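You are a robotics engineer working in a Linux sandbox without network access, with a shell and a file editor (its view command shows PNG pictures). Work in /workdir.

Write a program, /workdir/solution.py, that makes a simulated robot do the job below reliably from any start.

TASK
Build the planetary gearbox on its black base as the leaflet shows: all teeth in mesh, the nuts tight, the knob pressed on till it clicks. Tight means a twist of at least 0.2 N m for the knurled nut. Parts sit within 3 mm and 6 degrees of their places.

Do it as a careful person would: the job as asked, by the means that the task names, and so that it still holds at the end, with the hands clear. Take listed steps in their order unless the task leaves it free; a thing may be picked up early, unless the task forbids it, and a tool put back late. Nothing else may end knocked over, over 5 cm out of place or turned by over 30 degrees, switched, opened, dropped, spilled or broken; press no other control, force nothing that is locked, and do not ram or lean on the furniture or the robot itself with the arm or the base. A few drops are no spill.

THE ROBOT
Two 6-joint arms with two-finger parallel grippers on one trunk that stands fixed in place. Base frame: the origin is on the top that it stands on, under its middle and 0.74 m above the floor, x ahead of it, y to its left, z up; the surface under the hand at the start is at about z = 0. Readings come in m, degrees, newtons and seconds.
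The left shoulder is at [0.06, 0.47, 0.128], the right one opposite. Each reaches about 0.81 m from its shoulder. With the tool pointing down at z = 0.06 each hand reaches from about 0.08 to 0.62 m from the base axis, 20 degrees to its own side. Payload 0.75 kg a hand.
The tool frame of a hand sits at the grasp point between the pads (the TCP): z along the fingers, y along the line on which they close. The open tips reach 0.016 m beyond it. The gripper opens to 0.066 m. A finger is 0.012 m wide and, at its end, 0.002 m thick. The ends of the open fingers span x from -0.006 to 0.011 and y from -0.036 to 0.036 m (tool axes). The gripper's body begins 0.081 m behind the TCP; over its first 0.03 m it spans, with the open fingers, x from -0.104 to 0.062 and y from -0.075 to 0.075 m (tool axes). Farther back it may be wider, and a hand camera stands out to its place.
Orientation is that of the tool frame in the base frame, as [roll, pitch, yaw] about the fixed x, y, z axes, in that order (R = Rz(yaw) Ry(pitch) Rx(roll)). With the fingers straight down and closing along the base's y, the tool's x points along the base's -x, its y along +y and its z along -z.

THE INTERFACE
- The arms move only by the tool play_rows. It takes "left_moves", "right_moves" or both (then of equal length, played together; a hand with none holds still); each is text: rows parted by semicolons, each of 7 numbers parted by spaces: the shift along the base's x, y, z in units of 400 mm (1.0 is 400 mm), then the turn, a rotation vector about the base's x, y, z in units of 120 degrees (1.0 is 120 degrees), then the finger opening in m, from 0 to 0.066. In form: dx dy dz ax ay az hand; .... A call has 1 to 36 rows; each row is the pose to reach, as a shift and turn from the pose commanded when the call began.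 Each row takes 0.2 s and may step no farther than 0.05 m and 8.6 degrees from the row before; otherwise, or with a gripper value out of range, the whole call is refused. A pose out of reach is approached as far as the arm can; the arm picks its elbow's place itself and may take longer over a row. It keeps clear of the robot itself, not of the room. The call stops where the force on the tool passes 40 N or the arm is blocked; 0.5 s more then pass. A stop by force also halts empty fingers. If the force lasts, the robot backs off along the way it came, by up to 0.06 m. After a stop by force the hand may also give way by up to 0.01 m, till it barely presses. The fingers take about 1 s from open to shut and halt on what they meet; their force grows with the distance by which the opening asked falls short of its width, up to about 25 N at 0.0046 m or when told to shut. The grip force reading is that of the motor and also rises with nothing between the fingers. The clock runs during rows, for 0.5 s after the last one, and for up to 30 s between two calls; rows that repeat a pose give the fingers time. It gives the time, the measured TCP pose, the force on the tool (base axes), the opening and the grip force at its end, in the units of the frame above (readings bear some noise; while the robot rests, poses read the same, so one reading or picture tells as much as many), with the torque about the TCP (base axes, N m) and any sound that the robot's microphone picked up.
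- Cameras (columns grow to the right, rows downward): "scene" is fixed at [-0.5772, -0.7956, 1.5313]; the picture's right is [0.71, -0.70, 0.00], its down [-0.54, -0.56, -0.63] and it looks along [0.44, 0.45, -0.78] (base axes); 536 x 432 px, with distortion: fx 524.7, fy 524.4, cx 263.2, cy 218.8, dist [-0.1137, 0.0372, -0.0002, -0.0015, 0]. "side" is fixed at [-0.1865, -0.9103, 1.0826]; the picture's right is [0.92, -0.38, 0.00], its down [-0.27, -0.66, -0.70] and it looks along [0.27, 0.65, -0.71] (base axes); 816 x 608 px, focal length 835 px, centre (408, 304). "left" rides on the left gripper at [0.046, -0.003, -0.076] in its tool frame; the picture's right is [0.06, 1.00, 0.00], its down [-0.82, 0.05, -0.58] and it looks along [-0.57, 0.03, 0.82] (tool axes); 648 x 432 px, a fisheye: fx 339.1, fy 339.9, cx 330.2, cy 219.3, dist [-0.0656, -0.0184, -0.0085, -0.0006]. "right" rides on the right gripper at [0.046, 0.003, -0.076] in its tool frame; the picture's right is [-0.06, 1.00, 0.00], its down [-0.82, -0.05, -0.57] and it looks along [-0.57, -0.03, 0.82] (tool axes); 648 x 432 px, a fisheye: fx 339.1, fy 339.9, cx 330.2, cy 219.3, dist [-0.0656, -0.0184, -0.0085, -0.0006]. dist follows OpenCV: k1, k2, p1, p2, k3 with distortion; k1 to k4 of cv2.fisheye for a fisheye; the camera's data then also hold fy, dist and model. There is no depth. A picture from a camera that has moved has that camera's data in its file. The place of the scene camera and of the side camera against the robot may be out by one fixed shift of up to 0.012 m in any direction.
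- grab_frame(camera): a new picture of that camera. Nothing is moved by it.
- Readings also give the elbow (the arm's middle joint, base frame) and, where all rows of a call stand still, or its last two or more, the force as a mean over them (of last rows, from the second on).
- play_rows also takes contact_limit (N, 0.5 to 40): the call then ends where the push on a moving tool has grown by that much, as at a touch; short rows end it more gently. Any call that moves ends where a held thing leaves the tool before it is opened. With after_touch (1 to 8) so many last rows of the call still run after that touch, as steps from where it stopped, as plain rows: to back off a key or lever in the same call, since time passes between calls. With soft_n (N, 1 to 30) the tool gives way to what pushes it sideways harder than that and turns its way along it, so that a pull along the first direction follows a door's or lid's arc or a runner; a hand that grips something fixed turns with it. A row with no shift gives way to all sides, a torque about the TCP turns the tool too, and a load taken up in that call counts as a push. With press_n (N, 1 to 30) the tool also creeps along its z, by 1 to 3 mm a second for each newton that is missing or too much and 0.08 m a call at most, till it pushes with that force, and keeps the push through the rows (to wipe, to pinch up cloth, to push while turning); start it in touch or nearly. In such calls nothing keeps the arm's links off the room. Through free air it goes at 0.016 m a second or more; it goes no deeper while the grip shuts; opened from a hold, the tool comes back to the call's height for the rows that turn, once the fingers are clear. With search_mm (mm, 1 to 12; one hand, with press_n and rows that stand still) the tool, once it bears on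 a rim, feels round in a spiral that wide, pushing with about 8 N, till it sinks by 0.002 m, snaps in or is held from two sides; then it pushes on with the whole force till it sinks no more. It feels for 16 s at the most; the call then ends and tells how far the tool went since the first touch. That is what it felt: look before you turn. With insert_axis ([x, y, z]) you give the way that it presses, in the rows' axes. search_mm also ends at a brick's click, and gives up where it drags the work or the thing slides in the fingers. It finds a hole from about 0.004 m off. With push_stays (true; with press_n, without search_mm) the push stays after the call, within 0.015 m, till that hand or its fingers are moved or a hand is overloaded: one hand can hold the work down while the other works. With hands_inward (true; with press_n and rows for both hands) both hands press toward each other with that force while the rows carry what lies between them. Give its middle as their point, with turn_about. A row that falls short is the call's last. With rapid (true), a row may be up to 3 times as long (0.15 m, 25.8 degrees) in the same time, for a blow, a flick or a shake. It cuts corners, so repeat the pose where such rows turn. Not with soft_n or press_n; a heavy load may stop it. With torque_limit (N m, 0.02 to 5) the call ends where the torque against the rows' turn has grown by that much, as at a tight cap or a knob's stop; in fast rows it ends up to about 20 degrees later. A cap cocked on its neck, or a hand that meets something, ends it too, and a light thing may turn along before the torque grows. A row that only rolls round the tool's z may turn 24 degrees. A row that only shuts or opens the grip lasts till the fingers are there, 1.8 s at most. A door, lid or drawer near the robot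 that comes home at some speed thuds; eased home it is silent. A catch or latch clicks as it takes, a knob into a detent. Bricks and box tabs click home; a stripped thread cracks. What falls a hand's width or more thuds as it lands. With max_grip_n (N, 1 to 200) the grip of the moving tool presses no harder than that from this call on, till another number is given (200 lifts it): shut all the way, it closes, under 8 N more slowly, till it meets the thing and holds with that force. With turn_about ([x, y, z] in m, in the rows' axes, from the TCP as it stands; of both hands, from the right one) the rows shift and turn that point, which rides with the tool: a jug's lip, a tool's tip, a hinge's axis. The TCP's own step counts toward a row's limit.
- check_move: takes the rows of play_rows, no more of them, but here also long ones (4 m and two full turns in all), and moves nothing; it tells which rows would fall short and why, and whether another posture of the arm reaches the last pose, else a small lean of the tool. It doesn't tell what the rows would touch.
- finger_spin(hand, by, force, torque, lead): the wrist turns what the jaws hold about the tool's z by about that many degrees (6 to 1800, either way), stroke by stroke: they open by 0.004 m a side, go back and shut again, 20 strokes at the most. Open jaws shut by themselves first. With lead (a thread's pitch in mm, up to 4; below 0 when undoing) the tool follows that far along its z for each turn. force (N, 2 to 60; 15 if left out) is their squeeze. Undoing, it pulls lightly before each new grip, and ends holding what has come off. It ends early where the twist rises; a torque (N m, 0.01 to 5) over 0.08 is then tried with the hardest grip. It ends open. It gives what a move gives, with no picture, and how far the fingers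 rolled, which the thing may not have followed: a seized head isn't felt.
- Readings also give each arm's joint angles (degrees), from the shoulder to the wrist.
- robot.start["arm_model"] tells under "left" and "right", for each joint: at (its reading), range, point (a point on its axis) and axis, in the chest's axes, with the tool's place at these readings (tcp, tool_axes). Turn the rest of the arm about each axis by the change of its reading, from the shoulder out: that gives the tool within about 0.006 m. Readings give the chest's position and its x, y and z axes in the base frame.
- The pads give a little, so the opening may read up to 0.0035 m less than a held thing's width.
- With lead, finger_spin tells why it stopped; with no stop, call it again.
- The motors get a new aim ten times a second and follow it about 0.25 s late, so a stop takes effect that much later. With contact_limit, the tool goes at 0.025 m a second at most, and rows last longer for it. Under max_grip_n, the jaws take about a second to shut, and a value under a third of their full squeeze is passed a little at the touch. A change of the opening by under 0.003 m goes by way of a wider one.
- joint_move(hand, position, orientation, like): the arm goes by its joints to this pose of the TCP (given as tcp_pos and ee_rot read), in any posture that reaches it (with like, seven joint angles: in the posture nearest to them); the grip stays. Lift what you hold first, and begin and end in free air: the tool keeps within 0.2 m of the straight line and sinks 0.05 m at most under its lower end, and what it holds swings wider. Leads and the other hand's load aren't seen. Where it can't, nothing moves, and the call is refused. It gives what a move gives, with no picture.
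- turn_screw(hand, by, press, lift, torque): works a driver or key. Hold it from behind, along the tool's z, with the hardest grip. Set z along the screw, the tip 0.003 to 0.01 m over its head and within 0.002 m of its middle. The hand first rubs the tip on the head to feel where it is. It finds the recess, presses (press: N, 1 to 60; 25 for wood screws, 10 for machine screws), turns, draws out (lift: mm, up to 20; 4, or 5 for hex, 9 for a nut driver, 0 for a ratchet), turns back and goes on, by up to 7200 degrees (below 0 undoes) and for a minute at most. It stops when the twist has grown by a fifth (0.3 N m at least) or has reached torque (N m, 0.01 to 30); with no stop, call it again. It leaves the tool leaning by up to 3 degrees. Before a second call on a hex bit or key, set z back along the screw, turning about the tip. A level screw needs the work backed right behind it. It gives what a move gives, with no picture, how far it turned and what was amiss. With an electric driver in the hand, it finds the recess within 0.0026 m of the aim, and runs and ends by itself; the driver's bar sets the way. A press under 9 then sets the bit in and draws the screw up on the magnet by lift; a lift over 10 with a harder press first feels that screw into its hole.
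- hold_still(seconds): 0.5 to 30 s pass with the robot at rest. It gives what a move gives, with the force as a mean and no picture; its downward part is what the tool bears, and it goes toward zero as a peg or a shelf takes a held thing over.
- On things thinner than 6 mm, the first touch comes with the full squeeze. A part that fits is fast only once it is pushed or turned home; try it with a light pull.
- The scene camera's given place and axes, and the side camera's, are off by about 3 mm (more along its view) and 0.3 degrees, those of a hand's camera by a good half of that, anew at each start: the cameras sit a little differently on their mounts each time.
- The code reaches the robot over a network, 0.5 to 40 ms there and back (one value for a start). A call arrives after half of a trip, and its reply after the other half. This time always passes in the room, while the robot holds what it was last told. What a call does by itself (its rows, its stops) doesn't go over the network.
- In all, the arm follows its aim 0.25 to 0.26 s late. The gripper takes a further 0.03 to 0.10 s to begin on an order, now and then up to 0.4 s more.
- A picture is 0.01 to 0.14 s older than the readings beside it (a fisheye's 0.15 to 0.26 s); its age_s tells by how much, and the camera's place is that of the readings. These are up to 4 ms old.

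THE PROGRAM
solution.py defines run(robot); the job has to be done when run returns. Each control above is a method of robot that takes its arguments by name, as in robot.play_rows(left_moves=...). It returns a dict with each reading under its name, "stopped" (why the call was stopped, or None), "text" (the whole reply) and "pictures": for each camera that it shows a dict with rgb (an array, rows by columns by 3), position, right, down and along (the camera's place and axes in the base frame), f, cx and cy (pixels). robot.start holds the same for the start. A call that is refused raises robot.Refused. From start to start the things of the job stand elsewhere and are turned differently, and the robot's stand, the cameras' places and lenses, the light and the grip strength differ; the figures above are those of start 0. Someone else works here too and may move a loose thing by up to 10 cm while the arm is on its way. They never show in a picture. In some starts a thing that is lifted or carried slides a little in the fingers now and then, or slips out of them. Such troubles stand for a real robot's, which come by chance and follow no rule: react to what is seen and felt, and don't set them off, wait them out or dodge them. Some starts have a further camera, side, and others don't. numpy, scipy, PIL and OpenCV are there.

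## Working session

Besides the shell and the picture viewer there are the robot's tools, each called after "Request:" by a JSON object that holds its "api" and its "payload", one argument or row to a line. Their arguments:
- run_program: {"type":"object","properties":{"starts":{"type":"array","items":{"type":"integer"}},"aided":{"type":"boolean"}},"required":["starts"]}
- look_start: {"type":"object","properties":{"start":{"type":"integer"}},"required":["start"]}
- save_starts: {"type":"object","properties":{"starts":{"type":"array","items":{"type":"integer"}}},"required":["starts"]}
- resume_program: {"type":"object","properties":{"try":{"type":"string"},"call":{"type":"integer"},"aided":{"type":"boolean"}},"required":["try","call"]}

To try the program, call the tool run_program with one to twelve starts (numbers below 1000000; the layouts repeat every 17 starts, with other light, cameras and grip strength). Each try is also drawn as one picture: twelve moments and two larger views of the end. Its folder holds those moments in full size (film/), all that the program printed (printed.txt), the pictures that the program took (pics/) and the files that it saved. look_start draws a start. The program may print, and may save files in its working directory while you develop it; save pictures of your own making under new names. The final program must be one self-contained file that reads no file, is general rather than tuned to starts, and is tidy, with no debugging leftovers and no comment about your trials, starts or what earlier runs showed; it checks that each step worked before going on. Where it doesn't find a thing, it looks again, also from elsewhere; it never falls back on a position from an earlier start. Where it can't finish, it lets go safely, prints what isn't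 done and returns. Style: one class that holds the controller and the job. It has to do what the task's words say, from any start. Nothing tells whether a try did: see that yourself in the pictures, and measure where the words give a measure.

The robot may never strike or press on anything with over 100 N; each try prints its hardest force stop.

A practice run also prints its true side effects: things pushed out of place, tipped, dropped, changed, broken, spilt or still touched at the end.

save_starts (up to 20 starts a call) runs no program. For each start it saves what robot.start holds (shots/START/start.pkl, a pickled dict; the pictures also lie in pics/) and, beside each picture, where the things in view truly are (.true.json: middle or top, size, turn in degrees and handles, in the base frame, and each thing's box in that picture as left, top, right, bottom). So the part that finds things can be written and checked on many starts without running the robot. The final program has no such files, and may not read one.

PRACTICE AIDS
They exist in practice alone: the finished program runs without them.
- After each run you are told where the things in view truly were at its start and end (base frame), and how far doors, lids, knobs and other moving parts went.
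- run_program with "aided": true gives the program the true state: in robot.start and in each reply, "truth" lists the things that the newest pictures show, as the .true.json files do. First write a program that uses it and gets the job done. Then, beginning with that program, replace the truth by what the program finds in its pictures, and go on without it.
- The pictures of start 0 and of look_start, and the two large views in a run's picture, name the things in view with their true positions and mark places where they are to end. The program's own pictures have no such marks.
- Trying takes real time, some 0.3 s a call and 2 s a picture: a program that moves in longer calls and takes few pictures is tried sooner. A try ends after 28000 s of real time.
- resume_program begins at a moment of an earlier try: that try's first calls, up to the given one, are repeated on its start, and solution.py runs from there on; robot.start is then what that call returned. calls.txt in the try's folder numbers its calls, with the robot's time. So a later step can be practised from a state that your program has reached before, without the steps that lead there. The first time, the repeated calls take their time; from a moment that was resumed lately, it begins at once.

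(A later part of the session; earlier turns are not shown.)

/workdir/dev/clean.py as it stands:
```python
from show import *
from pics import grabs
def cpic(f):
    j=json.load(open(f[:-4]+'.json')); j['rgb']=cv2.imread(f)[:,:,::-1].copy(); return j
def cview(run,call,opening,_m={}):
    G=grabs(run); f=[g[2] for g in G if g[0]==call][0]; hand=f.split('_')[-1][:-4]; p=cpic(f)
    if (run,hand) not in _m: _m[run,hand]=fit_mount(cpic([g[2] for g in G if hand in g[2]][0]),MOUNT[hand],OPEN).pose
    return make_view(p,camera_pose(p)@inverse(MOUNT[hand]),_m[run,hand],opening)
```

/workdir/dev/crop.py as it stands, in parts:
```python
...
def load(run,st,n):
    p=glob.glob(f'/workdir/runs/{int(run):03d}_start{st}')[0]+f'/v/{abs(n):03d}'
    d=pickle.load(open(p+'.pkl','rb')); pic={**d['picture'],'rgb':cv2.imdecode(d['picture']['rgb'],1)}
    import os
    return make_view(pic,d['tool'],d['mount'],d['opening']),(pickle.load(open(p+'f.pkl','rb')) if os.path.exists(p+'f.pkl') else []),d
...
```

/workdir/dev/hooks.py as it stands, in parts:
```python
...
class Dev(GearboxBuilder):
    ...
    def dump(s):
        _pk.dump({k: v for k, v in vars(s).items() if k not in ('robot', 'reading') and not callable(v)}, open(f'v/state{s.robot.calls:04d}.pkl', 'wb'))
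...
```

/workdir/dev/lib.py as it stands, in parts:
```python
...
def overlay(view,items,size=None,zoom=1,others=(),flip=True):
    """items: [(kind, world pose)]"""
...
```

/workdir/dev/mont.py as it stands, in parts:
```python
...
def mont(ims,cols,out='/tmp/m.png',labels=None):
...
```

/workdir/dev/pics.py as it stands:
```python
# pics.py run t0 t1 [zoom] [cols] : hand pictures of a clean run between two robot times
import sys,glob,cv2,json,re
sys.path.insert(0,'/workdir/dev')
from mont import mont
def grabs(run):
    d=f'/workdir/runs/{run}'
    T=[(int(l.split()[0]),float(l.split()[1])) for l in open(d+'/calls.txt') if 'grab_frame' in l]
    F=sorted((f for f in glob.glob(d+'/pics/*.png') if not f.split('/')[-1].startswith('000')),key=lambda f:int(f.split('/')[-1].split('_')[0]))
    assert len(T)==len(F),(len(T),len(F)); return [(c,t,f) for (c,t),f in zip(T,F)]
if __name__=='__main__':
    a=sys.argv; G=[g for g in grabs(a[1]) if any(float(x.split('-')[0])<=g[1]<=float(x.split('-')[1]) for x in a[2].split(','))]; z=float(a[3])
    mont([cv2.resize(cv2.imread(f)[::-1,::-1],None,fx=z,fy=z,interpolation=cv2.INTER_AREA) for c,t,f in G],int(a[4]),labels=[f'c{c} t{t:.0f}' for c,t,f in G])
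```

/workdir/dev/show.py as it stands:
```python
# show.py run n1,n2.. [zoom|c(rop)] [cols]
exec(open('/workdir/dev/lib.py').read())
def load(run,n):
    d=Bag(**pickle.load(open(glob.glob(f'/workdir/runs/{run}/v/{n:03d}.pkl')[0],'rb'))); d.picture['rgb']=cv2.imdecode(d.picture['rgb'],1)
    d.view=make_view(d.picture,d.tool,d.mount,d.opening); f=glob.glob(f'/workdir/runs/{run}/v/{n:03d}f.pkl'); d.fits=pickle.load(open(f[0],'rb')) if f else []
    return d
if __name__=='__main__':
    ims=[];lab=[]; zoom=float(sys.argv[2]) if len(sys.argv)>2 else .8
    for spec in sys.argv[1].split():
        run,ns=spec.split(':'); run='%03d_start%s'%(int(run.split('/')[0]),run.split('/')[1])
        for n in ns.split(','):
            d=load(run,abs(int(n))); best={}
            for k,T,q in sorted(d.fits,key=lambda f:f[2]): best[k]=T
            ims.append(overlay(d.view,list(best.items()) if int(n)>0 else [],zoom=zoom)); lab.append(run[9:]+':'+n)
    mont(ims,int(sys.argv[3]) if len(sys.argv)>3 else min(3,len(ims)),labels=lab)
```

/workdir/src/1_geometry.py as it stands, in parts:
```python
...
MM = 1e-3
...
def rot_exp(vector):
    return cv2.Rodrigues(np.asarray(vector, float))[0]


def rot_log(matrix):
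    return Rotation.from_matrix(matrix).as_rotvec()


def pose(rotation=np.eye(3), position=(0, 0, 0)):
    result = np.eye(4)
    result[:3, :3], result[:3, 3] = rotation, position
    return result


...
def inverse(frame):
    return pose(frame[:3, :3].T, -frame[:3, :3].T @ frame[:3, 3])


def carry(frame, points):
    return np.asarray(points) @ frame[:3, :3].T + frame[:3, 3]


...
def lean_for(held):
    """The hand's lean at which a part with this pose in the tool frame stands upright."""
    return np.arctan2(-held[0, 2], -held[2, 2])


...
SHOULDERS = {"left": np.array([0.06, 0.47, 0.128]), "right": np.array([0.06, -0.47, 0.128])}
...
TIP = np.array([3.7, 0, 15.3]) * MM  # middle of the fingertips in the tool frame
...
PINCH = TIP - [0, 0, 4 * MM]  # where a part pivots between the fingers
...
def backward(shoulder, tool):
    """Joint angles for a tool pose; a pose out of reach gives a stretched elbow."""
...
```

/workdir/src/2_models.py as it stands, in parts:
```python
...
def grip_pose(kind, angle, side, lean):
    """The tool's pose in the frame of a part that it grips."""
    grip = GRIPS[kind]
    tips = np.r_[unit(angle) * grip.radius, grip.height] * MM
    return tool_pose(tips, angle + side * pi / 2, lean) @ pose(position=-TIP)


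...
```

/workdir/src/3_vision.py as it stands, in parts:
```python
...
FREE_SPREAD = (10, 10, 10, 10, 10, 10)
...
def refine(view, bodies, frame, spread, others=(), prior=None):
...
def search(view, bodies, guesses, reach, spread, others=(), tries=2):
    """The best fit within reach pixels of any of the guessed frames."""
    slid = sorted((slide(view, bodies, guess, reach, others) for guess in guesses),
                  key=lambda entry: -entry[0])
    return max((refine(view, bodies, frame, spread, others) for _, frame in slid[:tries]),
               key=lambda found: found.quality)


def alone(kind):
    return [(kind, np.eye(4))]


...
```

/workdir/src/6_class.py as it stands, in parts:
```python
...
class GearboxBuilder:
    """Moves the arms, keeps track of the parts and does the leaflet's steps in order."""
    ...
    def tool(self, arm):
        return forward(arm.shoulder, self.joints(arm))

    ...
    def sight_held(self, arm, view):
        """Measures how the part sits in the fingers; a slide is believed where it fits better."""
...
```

View /tmp/m.png

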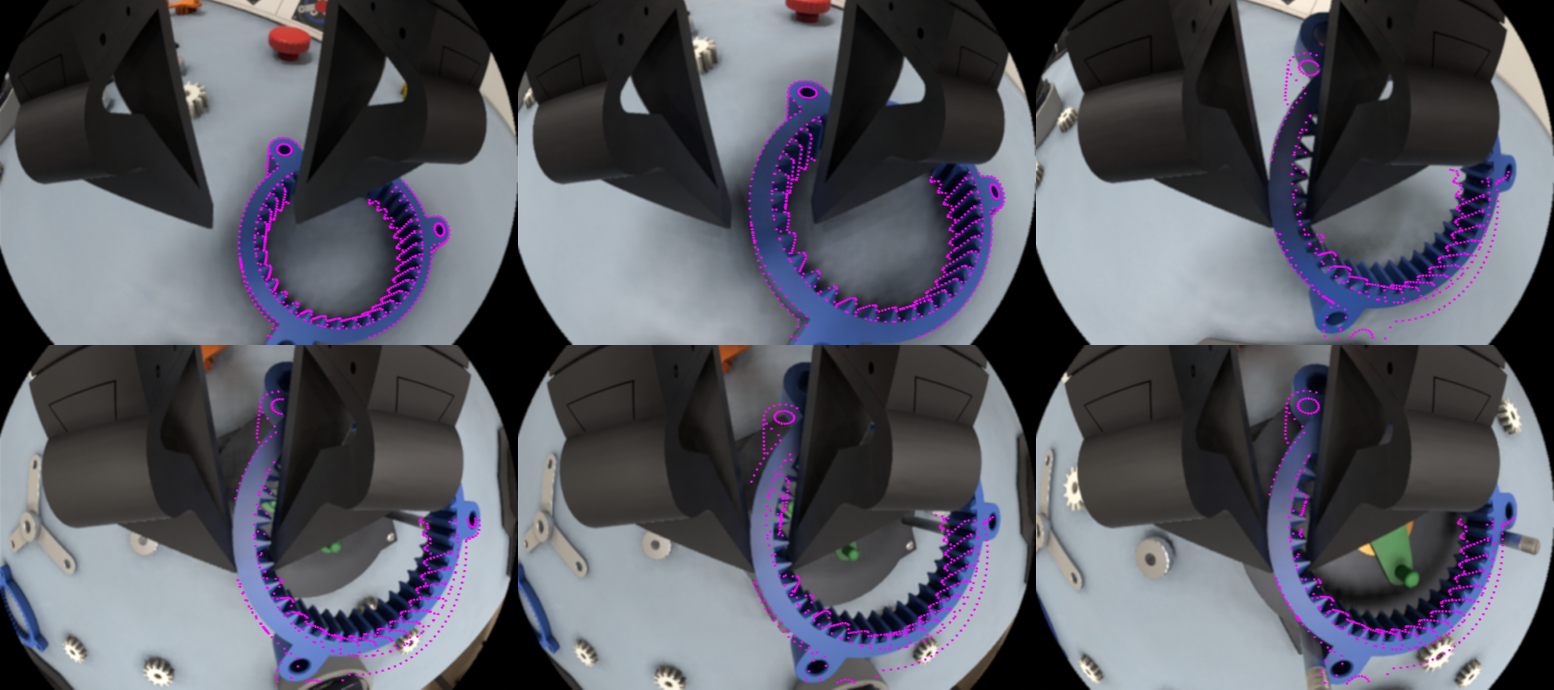

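```bash
cd /workdir/dev && cat > t_r102.py <<'E'
from clean import *
run='027_start102'; ims=[]
v=cview(run,136,.0313)
f=max((search(v,alone('ring'),[v.tool@inverse(grip_pose('ring',rad(64),side,rad(l))) for l in (-16,-8,0,8,16)],30,FREE_SPREAD) for side in (1,-1)),key=lambda f:f.quality)
H=inverse(v.tool)@f.pose; print(f.quality,deg(lean_for(H)),carry(inverse(H),TIP)*1e3); body=[('ring',pose(position=-PINCH)@H)]
pickle.dump(H,open('/tmp/H102.pkl','wb'))
for c in 142,146,167,204,256,291:
    v=cview(run,c,.012); p=v.tool@pose(position=PINCH)
    f=search(v,body,[p@pose(rot_exp(rad([a,b,g])),(0,0,z*MM)) for a in (-8,0,8) for b in range(-16,17,4) for g in (-12,-8,-4,0,4,8,12) for z in (-6,-3,0,3,6)],25,FREE_SPREAD,tries=12)
    f=refine(v,body,f.pose,FREE_SPREAD)
    m=inverse(p)@f.pose; print(c,round(f.quality,2),m[:3,3]*1e3,deg(rot_log(m[:3,:3])),'tips',carry(inverse(f.pose@body[0][1])@v.tool,TIP)*1e3); ims.append(overlay(v,[('ring',f.pose@body[0][1])],zoom=.8))
mont(ims,3)
E
python t_r102.py
```

```text
0.5515591068189329 -0.050922986983621965 [21.29 43.28 14.41]
142 0.2 [-2.35 -2.33 -5.22] [ -8.77 -15.86  -9.35] tips [17.83 46.57  9.86]
146 0.19 [ 0.19 -0.7  -3.76] [ -7.08 -18.89  -8.66] tips [19.16 44.17 10.97]
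167 0.19 [-3.07  0.39  4.82] [ -7.13 -19.42  -8.58] tips [18.99 44.58 20.22]
204 0.2 [-3.54 -0.06  2.37] [  1.1  -19.43  -7.65] tips [18.06 45.42 18.05]
256 0.23 [-1.79  0.61  4.81] [ -7.73 -16.35  -7.93] tips [19.81 43.71 19.77]
291 0.22 [-2.01 -0.19 -0.15] [  1.78 -14.28  -5.31] tips [18.86 45.01 14.9 ]
```

```bash
cd /workdir/dev && sed -i 's/for a in (-8,0,8) for b in range(-16,17,4) for g in (-12,-8,-4,0,4,8,12) for z in (-6,-3,0,3,6)/for a in (-16,-8,0,8,16) for b in range(-52,0,4) for g in (-12,-6,0,6,12) for z in (-6,-3,0,3,6)/' t_r102.py && python t_r102.py
```

```text
0.5515591068189329 -0.050922986983621965 [21.29 43.28 14.41]
142 0.57 [-1.27 -0.85 -0.71] [  1.32 -43.71  -6.63] tips [18.15 46.13 15.87]
146 0.58 [-1.99 -0.8  -0.24] [  1.42 -40.52  -5.93] tips [18.03 46.13 16.48]
167 0.57 [-1.91 -0.78 -0.33] [  2.2  -40.04  -5.18] tips [18.03 46.12 16.34]
204 0.56 [-1.76 -0.7  -0.49] [  2.42 -37.07  -7.9 ] tips [18.23 46.1  15.9 ]
256 0.57 [-1.5  -0.86 -0.53] [  1.85 -35.65  -3.96] tips [18.35 45.94 15.62]
291 0.54 [-1.05 -0.68 -0.68] [  2.27 -32.69  -6.45] tips [18.75 45.67 15.05]
```

View /tmp/m.png

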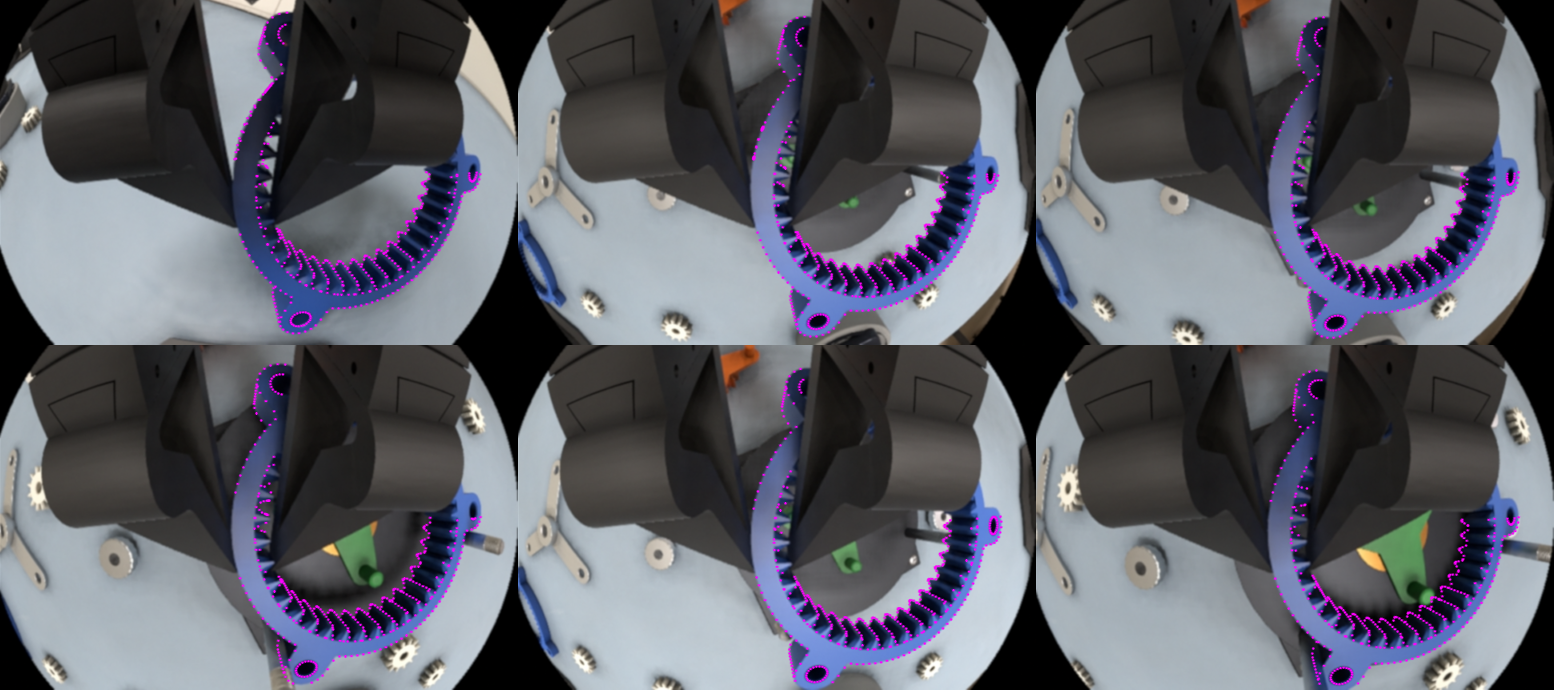

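```bash
cd /workdir/dev && cat > t_r102b.py <<'E'
from clean import *
run='027_start102'
for c in 133,136,142,146,164,167,204,291,463,466,470:
    v=cview(run,c,.02); h='right' if c<400 else 'left'; print(c,v.tool[:3,3]*1e3,'z',v.tool[:3,2],'x',v.tool[:3,0],deg(backward(SHOULDERS[h],v.tool)).round())
v=cview(run,466,.0313)
f=max((search(v,alone('ring'),[v.tool@inverse(grip_pose('ring',rad(a),side,rad(l))) for l in (-16,-8,0,8,16)],30,FREE_SPREAD) for side in (1,-1) for a in range(25,100,10)),key=lambda f:f.quality)
H=inverse(v.tool)@f.pose; print(f.quality,deg(lean_for(H)),carry(inverse(H),TIP)*1e3); body=[('ring',pose(position=-PINCH)@H)]
v=cview(run,470,.012); p=v.tool@pose(position=PINCH)
f=search(v,body,[p@pose(rot_exp(rad([a,b,g])),(0,0,z*MM)) for a in (-8,0,8) for b in range(-52,53,4) for g in (-6,0,6) for z in (-3,0,3,6)],25,FREE_SPREAD,tries=12)
m=inverse(p)@f.pose; print(round(f.quality,2),m[:3,3]*1e3,deg(rot_log(m[:3,:3])))
# replay sight_held
b=GearboxBuilder.__new__(GearboxBuilder); H=pickle.load(open('/tmp/H102.pkl','rb')); arm=Bag(held=Bag(kind='ring',pose=H))
for c in 142,146,164,167,204,256,291:
    v=cview(run,c,.012); b.sight_held(arm,v); t=carry(inverse(arm.held.pose),TIP); print(c,deg(lean_for(arm.held.pose)).round(),deg(np.arctan2(t[1],t[0])).round(),refine(v,alone('ring'),v.tool@arm.held.pose,FREE_SPREAD).quality)
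E
python t_r102b.py; sed -n 133,146p ../runs/027_start102/calls.txt | tr '\n' ';'; sed -n 463,475p ../runs/027_start102/calls.txt | tr '\n' ';'; echo; cd ..; for f in runs/02[1-6]_*/dev.txt runs/019_*/dev.txt; do awk '/fit_part.* ring/{r=1} /fit_part.* (planet|sun)/{r=0} r&&/pick t=/{p=1} r&&p&&/=sight_held/{print $5,$6,$7; p=0}' $f; done | sed -E 's/.*r\[//; s/\]//' | tr '\n' ';'
```

```text
133 [ 174.63 -352.65   72.03] z [-0.01  0.03 -1.  ] x [-0.67 -0.74 -0.02] [ 44. -31. 150.   2.  60.  -5.]
136 [ 175.71 -353.86   29.54] z [-0.02  0.02 -1.  ] x [-0.68 -0.73 -0.  ] [ 43. -23. 154.   2.  48.  -5.]
142 [ 170.75 -356.05   80.37] z [-0.02  0.02 -1.  ] x [-0.67 -0.74 -0.  ] [ 43. -32. 149.   2.  64.  -5.]
146 [221.96  -4.48 138.97] z [-0.66  0.27 -0.71] x [-0.64  0.3   0.71] [55. 33. 70. 44. 90. 74.]
164 [220.94  -4.76 130.03] z [-0.63  0.24 -0.74] x [-0.67  0.3   0.68] [55. 33. 70. 41. 89. 73.]
167 [220.07  -4.82 132.69] z [-0.63  0.24 -0.73] x [-0.67  0.3   0.68] [56. 33. 70. 41. 90. 74.]
204 [219.23  -3.72  79.7 ] z [-0.61  0.26 -0.75] x [-0.69  0.28  0.67] [56. 35. 76. 41. 81. 67.]
291 [219.99  -3.8   65.55] z [-0.56  0.23 -0.79] x [-0.74  0.28  0.61] [57. 35. 77. 38. 79. 66.]
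463 [215.14 319.36  66.59] z [-0.04  0.02 -1.  ] x [-1.    0.09  0.04] [-44. -16. 140.  -1.  59. -38.]
466 [219.08 322.73  29.73] z [-0.04  0.02 -1.  ] x [-1.    0.08  0.04] [-42. -10. 143.  -1.  50. -37.]
470 [216.6  323.84  77.75] z [-0.04  0.02 -1.  ] x [-1.    0.08  0.04] [-42. -18. 139.  -1.  61. -37.]
0.6463421136523696 -0.22824654247983467 [29.1  40.82 14.34]
0.7 [-0.23 -0.65 -0.36] [-0.03 -0.19  0.13]
142 -43.0 77.0 0.45411104693280724
146 -40.0 79.0 0.4474503804803265
164 -40.0 78.0 0.4418989417415414
167 -40.0 78.0 0.44570473078484085
204 -38.0 80.0 0.4793845290561832
256 -36.0 78.0 0.4546440119490922
291 -33.0 78.0 0.4711494284813886
133 176.6 s grab_frame;134 178.7 s play_rows;135 179.7 s hold_still;136 179.7 s grab_frame;137 181.0 s play_rows;138 182.2 s play_rows;139 183.5 s play_rows;140 185.4 s play_rows;141 186.4 s hold_still;142 186.4 s grab_frame;143 190.2 s play_rows;144 192.9 s play_rows;145 193.9 s hold_still;146 194.0 s grab_frame;463 583.0 s grab_frame;464 585.0 s play_rows;465 586.0 s hold_still;466 586.0 s grab_frame;467 587.4 s play_rows;468 589.3 s play_rows;469 590.4 s hold_still;470 590.4 s grab_frame;471 593.3 s play_rows;472 595.7 s play_rows;473 597.2 s play_rows;474 599.2 s play_rows;475 600.5 s play_rows;
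-0.9 2.5;-0.2 -0.2;-0.3 0.2;0.1 0.0;-0.4 -0.0;0.2 -0.1;0.2 -0.3;0.1 -0.2;-0.3 -0.3;-0.1 0.1;0.4 -0.0;0.1 -0.5;-0.3 0.5;1.2 0.0;0.5 -0.8;0.1 -0.5;0.2 -0.6;-0.1 -0.0;-0.2 0.1;-0.2 -39.6;-0.0 -0.0;0.4 0.1;0.1 -0.3;-0.3 0.1;-0.0 0.1;0.0 -0.4;-0.1 0.1;0.1 -0.3;0.1 0.3;0.3 0.1;-0.3 0.3;0.0 -0.3;0.1 0.5;-0.0 -0.1;-0.1 -0.2;-0.1 -0.0;0.1 -0.1;0.5 -0.5;-0.2 0.4;-0.1 -0.1;-0.3 0.2;0.2 -0.1;0.1 -0.6;-0.1 0.1;0.2 0.2;-0.1 -0.1;0.1 -0.4;-0.2 -0.1;0.2 -0.5;-0.1 0.2;-0.5 -0.5;0.1 -0.2;-0.1 -0.2;-0.1 -0.4;-0.1 -0.2;-0.1 0.1;-0.6 -0.2;-0.1 0.2;-0.0 0.2;0.1 -0.6;-0.1 0.3;-0.0 -0.4;0.2 -0.0;0.1 -0.0;-0.1 0.0;0.1 0.1;0.1 0.2;-0.2 0.2;-0.2 0.3;-0.4 -0.3;0.1 -0.2;0.1 -0.2;0.1 -0.4;0.0 0.0;-0.4 -0.1;0.0 -0.2;0.0 -0.6;-0.1 -0.2;0.0 -0.1;-0.1 -0.4;-0.2 -0.2;-0.6 -0.2;0.1 0.4;-0.1 -0.1;-0.0 0.1;0.0 -0.6;0.4 -0.4;-0.1 -0.2;
```

```bash
cd /workdir && wc -l src/*.py && diff -r src src_bak27 && echo same; grep -n "    def \|^def \|^class " src/*.py
```

```text
  182 src/1_geometry.py
  247 src/2_models.py
  247 src/3_vision.py
  236 src/4_survey.py
   51 src/5_clearance.py
  850 src/6_class.py
 1813 total
same
src/1_geometry.py:23:def rot_y(angle):
src/1_geometry.py:28:def rot_z(angle):
src/1_geometry.py:33:def rot_exp(vector):
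src/1_geometry.py:37:def rot_log(matrix):
src/1_geometry.py:41:def pose(rotation=np.eye(3), position=(0, 0, 0)):
src/1_geometry.py:47:def upright(x=0.0, y=0.0, z=0.0, yaw=0.0):
src/1_geometry.py:51:def inverse(frame):
src/1_geometry.py:55:def carry(frame, points):
src/1_geometry.py:59:def raised(frame, height):
src/1_geometry.py:63:def yaw_of(frame):
src/1_geometry.py:67:def tilt_of(frame):
src/1_geometry.py:71:def twist(start, end):
src/1_geometry.py:76:def part_way(start, end, share):
src/1_geometry.py:81:def nearest(frames, frame):
src/1_geometry.py:85:def near(a, b, distance):
src/1_geometry.py:90:def wrap(angle, period=2 * pi):
src/1_geometry.py:94:def unit(angle):
src/1_geometry.py:98:def lean_for(held):
src/1_geometry.py:103:def tool_pose(position, heading, lean=0.0):
src/1_geometry.py:127:def forward(shoulder, q):
src/1_geometry.py:136:def backward(shoulder, tool):
src/1_geometry.py:150:def jacobian(shoulder, q):
src/1_geometry.py:155:def joint_margin(q):
src/1_geometry.py:159:def both_fingers(points, opening):
src/1_geometry.py:163:def block_points(x, y, z, spacing=7.5):
src/1_geometry.py:178:def hand_points(opening):
src/2_models.py:3:def circle(radius, count=40, at=(0, 0)):
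src/2_models.py:7:def arc(radius, first, last, count, at=(0, 0)):
src/2_models.py:11:def between(a, b, count):
src/2_models.py:15:def around(piece, count):
src/2_models.py:20:def spider(reach, radius, notch, count):
src/2_models.py:30:def lugged_circle(radius, reach, lug):
src/2_models.py:37:def wall(heights, loops, trust=1.0):
src/2_models.py:43:def plate(foot, top, outline, trust=1.0):
src/2_models.py:47:def drum(foot, top, radius, bevels=(0, 0), at=(0, 0), trust=1.0):
src/2_models.py:54:def bore(foot, top, radius, bevel=0, at=(0, 0), trust=1.0):
src/2_models.py:58:def teeth(foot, top, flank, count, trust=1.0, roof=1.35):
src/2_models.py:66:def edge_samples(side):
src/2_models.py:82:def solid(*pieces, cell=0.25):
src/2_models.py:162:def turns_of(kind, step):
src/2_models.py:183:def opening_for(part, width):
src/2_models.py:188:def grip_pose(kind, angle, side, lean):
src/2_models.py:208:def half_period(kind):
src/2_models.py:212:def righting_grip(kind, heading, lean):
src/2_models.py:223:def middle_of(kind, frame):
src/2_models.py:227:def foot_of(kind, frame):
src/2_models.py:232:def resting_poses(kind):
src/2_models.py:239:def alike(kind, frame):
src/3_vision.py:13:def fisheye_radius(lens, angle):
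src/3_vision.py:17:def project(lens, points):
src/3_vision.py:25:def pixels_of(view, points):
src/3_vision.py:29:def point_at(view, pixel, height):
src/3_vision.py:38:def camera_pose(picture):
src/3_vision.py:43:def make_view(picture, tool, mount, opening):
src/3_vision.py:58:def tinted(view):
src/3_vision.py:66:def lookup(image, pixels):
src/3_vision.py:71:def hidden_by(shape, points, eye):
src/3_vision.py:93:def edges_in_view(view, bodies, frame, others=(), margin=6):
src/3_vision.py:121:def draw_edges(view, edges, frame):
src/3_vision.py:129:def nearest_edges(view, pixels, normals, reach):
src/3_vision.py:146:def pull_onto_edges(view, edges, frame, prior, spread, reaches):
src/3_vision.py:169:def refine(view, bodies, frame, spread, others=(), prior=None):
src/3_vision.py:181:def edge_maps(view):
src/3_vision.py:198:def slide(view, bodies, frame, reach, others):
src/3_vision.py:218:def search(view, bodies, guesses, reach, spread, others=(), tries=2):
src/3_vision.py:226:def alone(kind):
src/3_vision.py:230:def fit_mount(picture, mount, opening):
src/4_survey.py:9:def cells_of(points):
src/4_survey.py:13:def disc_on_grid(centre, radius):
src/4_survey.py:17:def from_above(view):
src/4_survey.py:29:def table_map(views):
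src/4_survey.py:39:def peaks(mask, radius, least, hollow=0.0):
src/4_survey.py:53:def find_base(view):
src/4_survey.py:69:def fit_arm_errors(sightings):
src/4_survey.py:76:    def unpack(x):
src/4_survey.py:79:    def misfit(x):
src/4_survey.py:92:def measure_room(top, base):
src/4_survey.py:117:def colour_mask(top, kind):
src/4_survey.py:125:def under_top(kind, frame, points):
src/4_survey.py:131:def within(kind, frame, points):
src/4_survey.py:137:def core_of(kind, frame):
src/4_survey.py:143:def overlap(a, b):
src/4_survey.py:151:def fit_resting(view, kind, rests, level, reach, others=()):
src/4_survey.py:169:def spot_parts(views, top, room, lost=None):
src/4_survey.py:193:def tumbles(kind):
src/4_survey.py:203:def spot_perched(view, kind, base, ceiling, others):
src/4_survey.py:208:    def coloured(points):
src/4_survey.py:224:def stray_merit(kind, fit, others):
src/4_survey.py:231:def set_back(view, kind, frame):
src/5_clearance.py:7:def obstacle_maps(heights, bodies):
src/5_clearance.py:23:def crowding(maps, points):
src/5_clearance.py:34:def tip_crowding(bodies, points):
src/5_clearance.py:42:def posture_cost(q):
src/6_class.py:19:class GearboxBuilder:
src/6_class.py:22:    def __init__(self, robot):
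src/6_class.py:36:    def read_pose(self, arm):
src/6_class.py:40:    def joints(self, arm):
src/6_class.py:43:    def tool(self, arm):
src/6_class.py:46:    def gap(self, arm):
src/6_class.py:49:    def slack(self, arm):
src/6_class.py:53:    def push(self, arm):
src/6_class.py:58:    def take_over(self, arm):
src/6_class.py:65:    def forget_lead(self, arm):
src/6_class.py:69:    def send(self, arm, moves, change, **options):
src/6_class.py:82:    def check_grip(self, arm):
src/6_class.py:87:    def play(self, arm, aims):
src/6_class.py:97:    def roll(self, arm, opening, angle, step=23, **options):
src/6_class.py:106:    def follow(self, arm, route, speed=1.0, touching=False):
src/6_class.py:131:    def glide(self, arm, goal, speed=0.3, touching=False):
src/6_class.py:139:    def home_in(self, arm, goal, across, height):
src/6_class.py:155:    def settle(self, arm, goal, across, height):
src/6_class.py:159:    def fingers(self, arm, opening):
src/6_class.py:163:    def bodies(self, but=None):
src/6_class.py:171:    def swing(self, arm, goal):
src/6_class.py:178:    def route(self, arm, goal, detour):
src/6_class.py:186:        def lifted(q, height):
src/6_class.py:189:        def drawn_in(q, radius):
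src/6_class.py:193:        def cost(route):
src/6_class.py:204:    def go_to_outlook(self, arm, outlook):
src/6_class.py:211:    def go_over(self, arm, place, aside=0):
src/6_class.py:218:    def make_way_for(self, arm):
src/6_class.py:223:    def arm_for(self, place):
src/6_class.py:231:    def snap(self, arm):
src/6_class.py:237:    def view_of(self, shot):
src/6_class.py:242:    def look(self, arm):
src/6_class.py:247:    def get_bearings(self):
src/6_class.py:282:    def parts_in(self, views, lost):
src/6_class.py:289:    def is_missing(self, kind):
src/6_class.py:293:    def look_for(self, arm, kind):
src/6_class.py:304:    def look_on_gearbox(self, kind):
src/6_class.py:323:    def hunt(self, kind, shift):
src/6_class.py:334:    def sight_loose(self, view, part, close):
src/6_class.py:350:    def sight_held(self, arm, view):
src/6_class.py:369:    def sight_stack(self, arm, view):
src/6_class.py:379:    def screens(self, arm, view, but):
src/6_class.py:385:    def sight_rotor(self, arm, view):
src/6_class.py:390:        def rolled(angle):
src/6_class.py:395:        def best(angles):
src/6_class.py:410:    def sight_seated(self, arm, part):
src/6_class.py:423:    def stance_cost(self, arm, tool, rise, points, maps):
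src/6_class.py:429:    def gearbox_cost(self, arm, tool, rise, opening, maps):
src/6_class.py:437:    def best_seat(self, arm, step, seats, grip, maps):
src/6_class.py:448:    def grips_for(self, step):
src/6_class.py:468:    def taking_cost(self, option, part, tool, maps):
src/6_class.py:478:    def plan(self, step, failed):
src/6_class.py:508:    def find_way(self, step, failed):
src/6_class.py:517:    def open_place(self, arm):
src/6_class.py:538:    def headroom(self):
src/6_class.py:545:    def pick(self, arm, part, grip, width):
src/6_class.py:562:    def grasp(self, arm, part, grip, width):
src/6_class.py:571:    def let_go(self, arm):
src/6_class.py:586:    def ease(self, arm):
src/6_class.py:591:    def lower(self, arm, goal, entry, rest):
src/6_class.py:619:    def carry_over(self, arm, step):
src/6_class.py:629:    def insert(self, arm, step, seat):
src/6_class.py:659:    def nut_stance(self, arm, nut, angle, height):
src/6_class.py:669:    def screw(self, nut):
src/6_class.py:697:    def press(self, arm):
src/6_class.py:704:    def rise(self, arm, height):
src/6_class.py:708:    def release(self, arm):
src/6_class.py:720:    def inspect(self, arm, part):
src/6_class.py:730:    def mount(self, arm, step, grip):
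src/6_class.py:764:    def add(self, part):
src/6_class.py:769:    def fit_part(self, kind, places, rim, rest=1 * MM):
src/6_class.py:793:    def build_stage(self, carrier, floor, level):
src/6_class.py:798:        def free_pins():
src/6_class.py:810:    def build(self):
src/6_class.py:811:        def between_studs(place):
src/6_class.py:814:        def free_studs():
src/6_class.py:832:    def stand_down(self):
src/6_class.py:839:    def work(self):
src/6_class.py:849:def run(robot):
```

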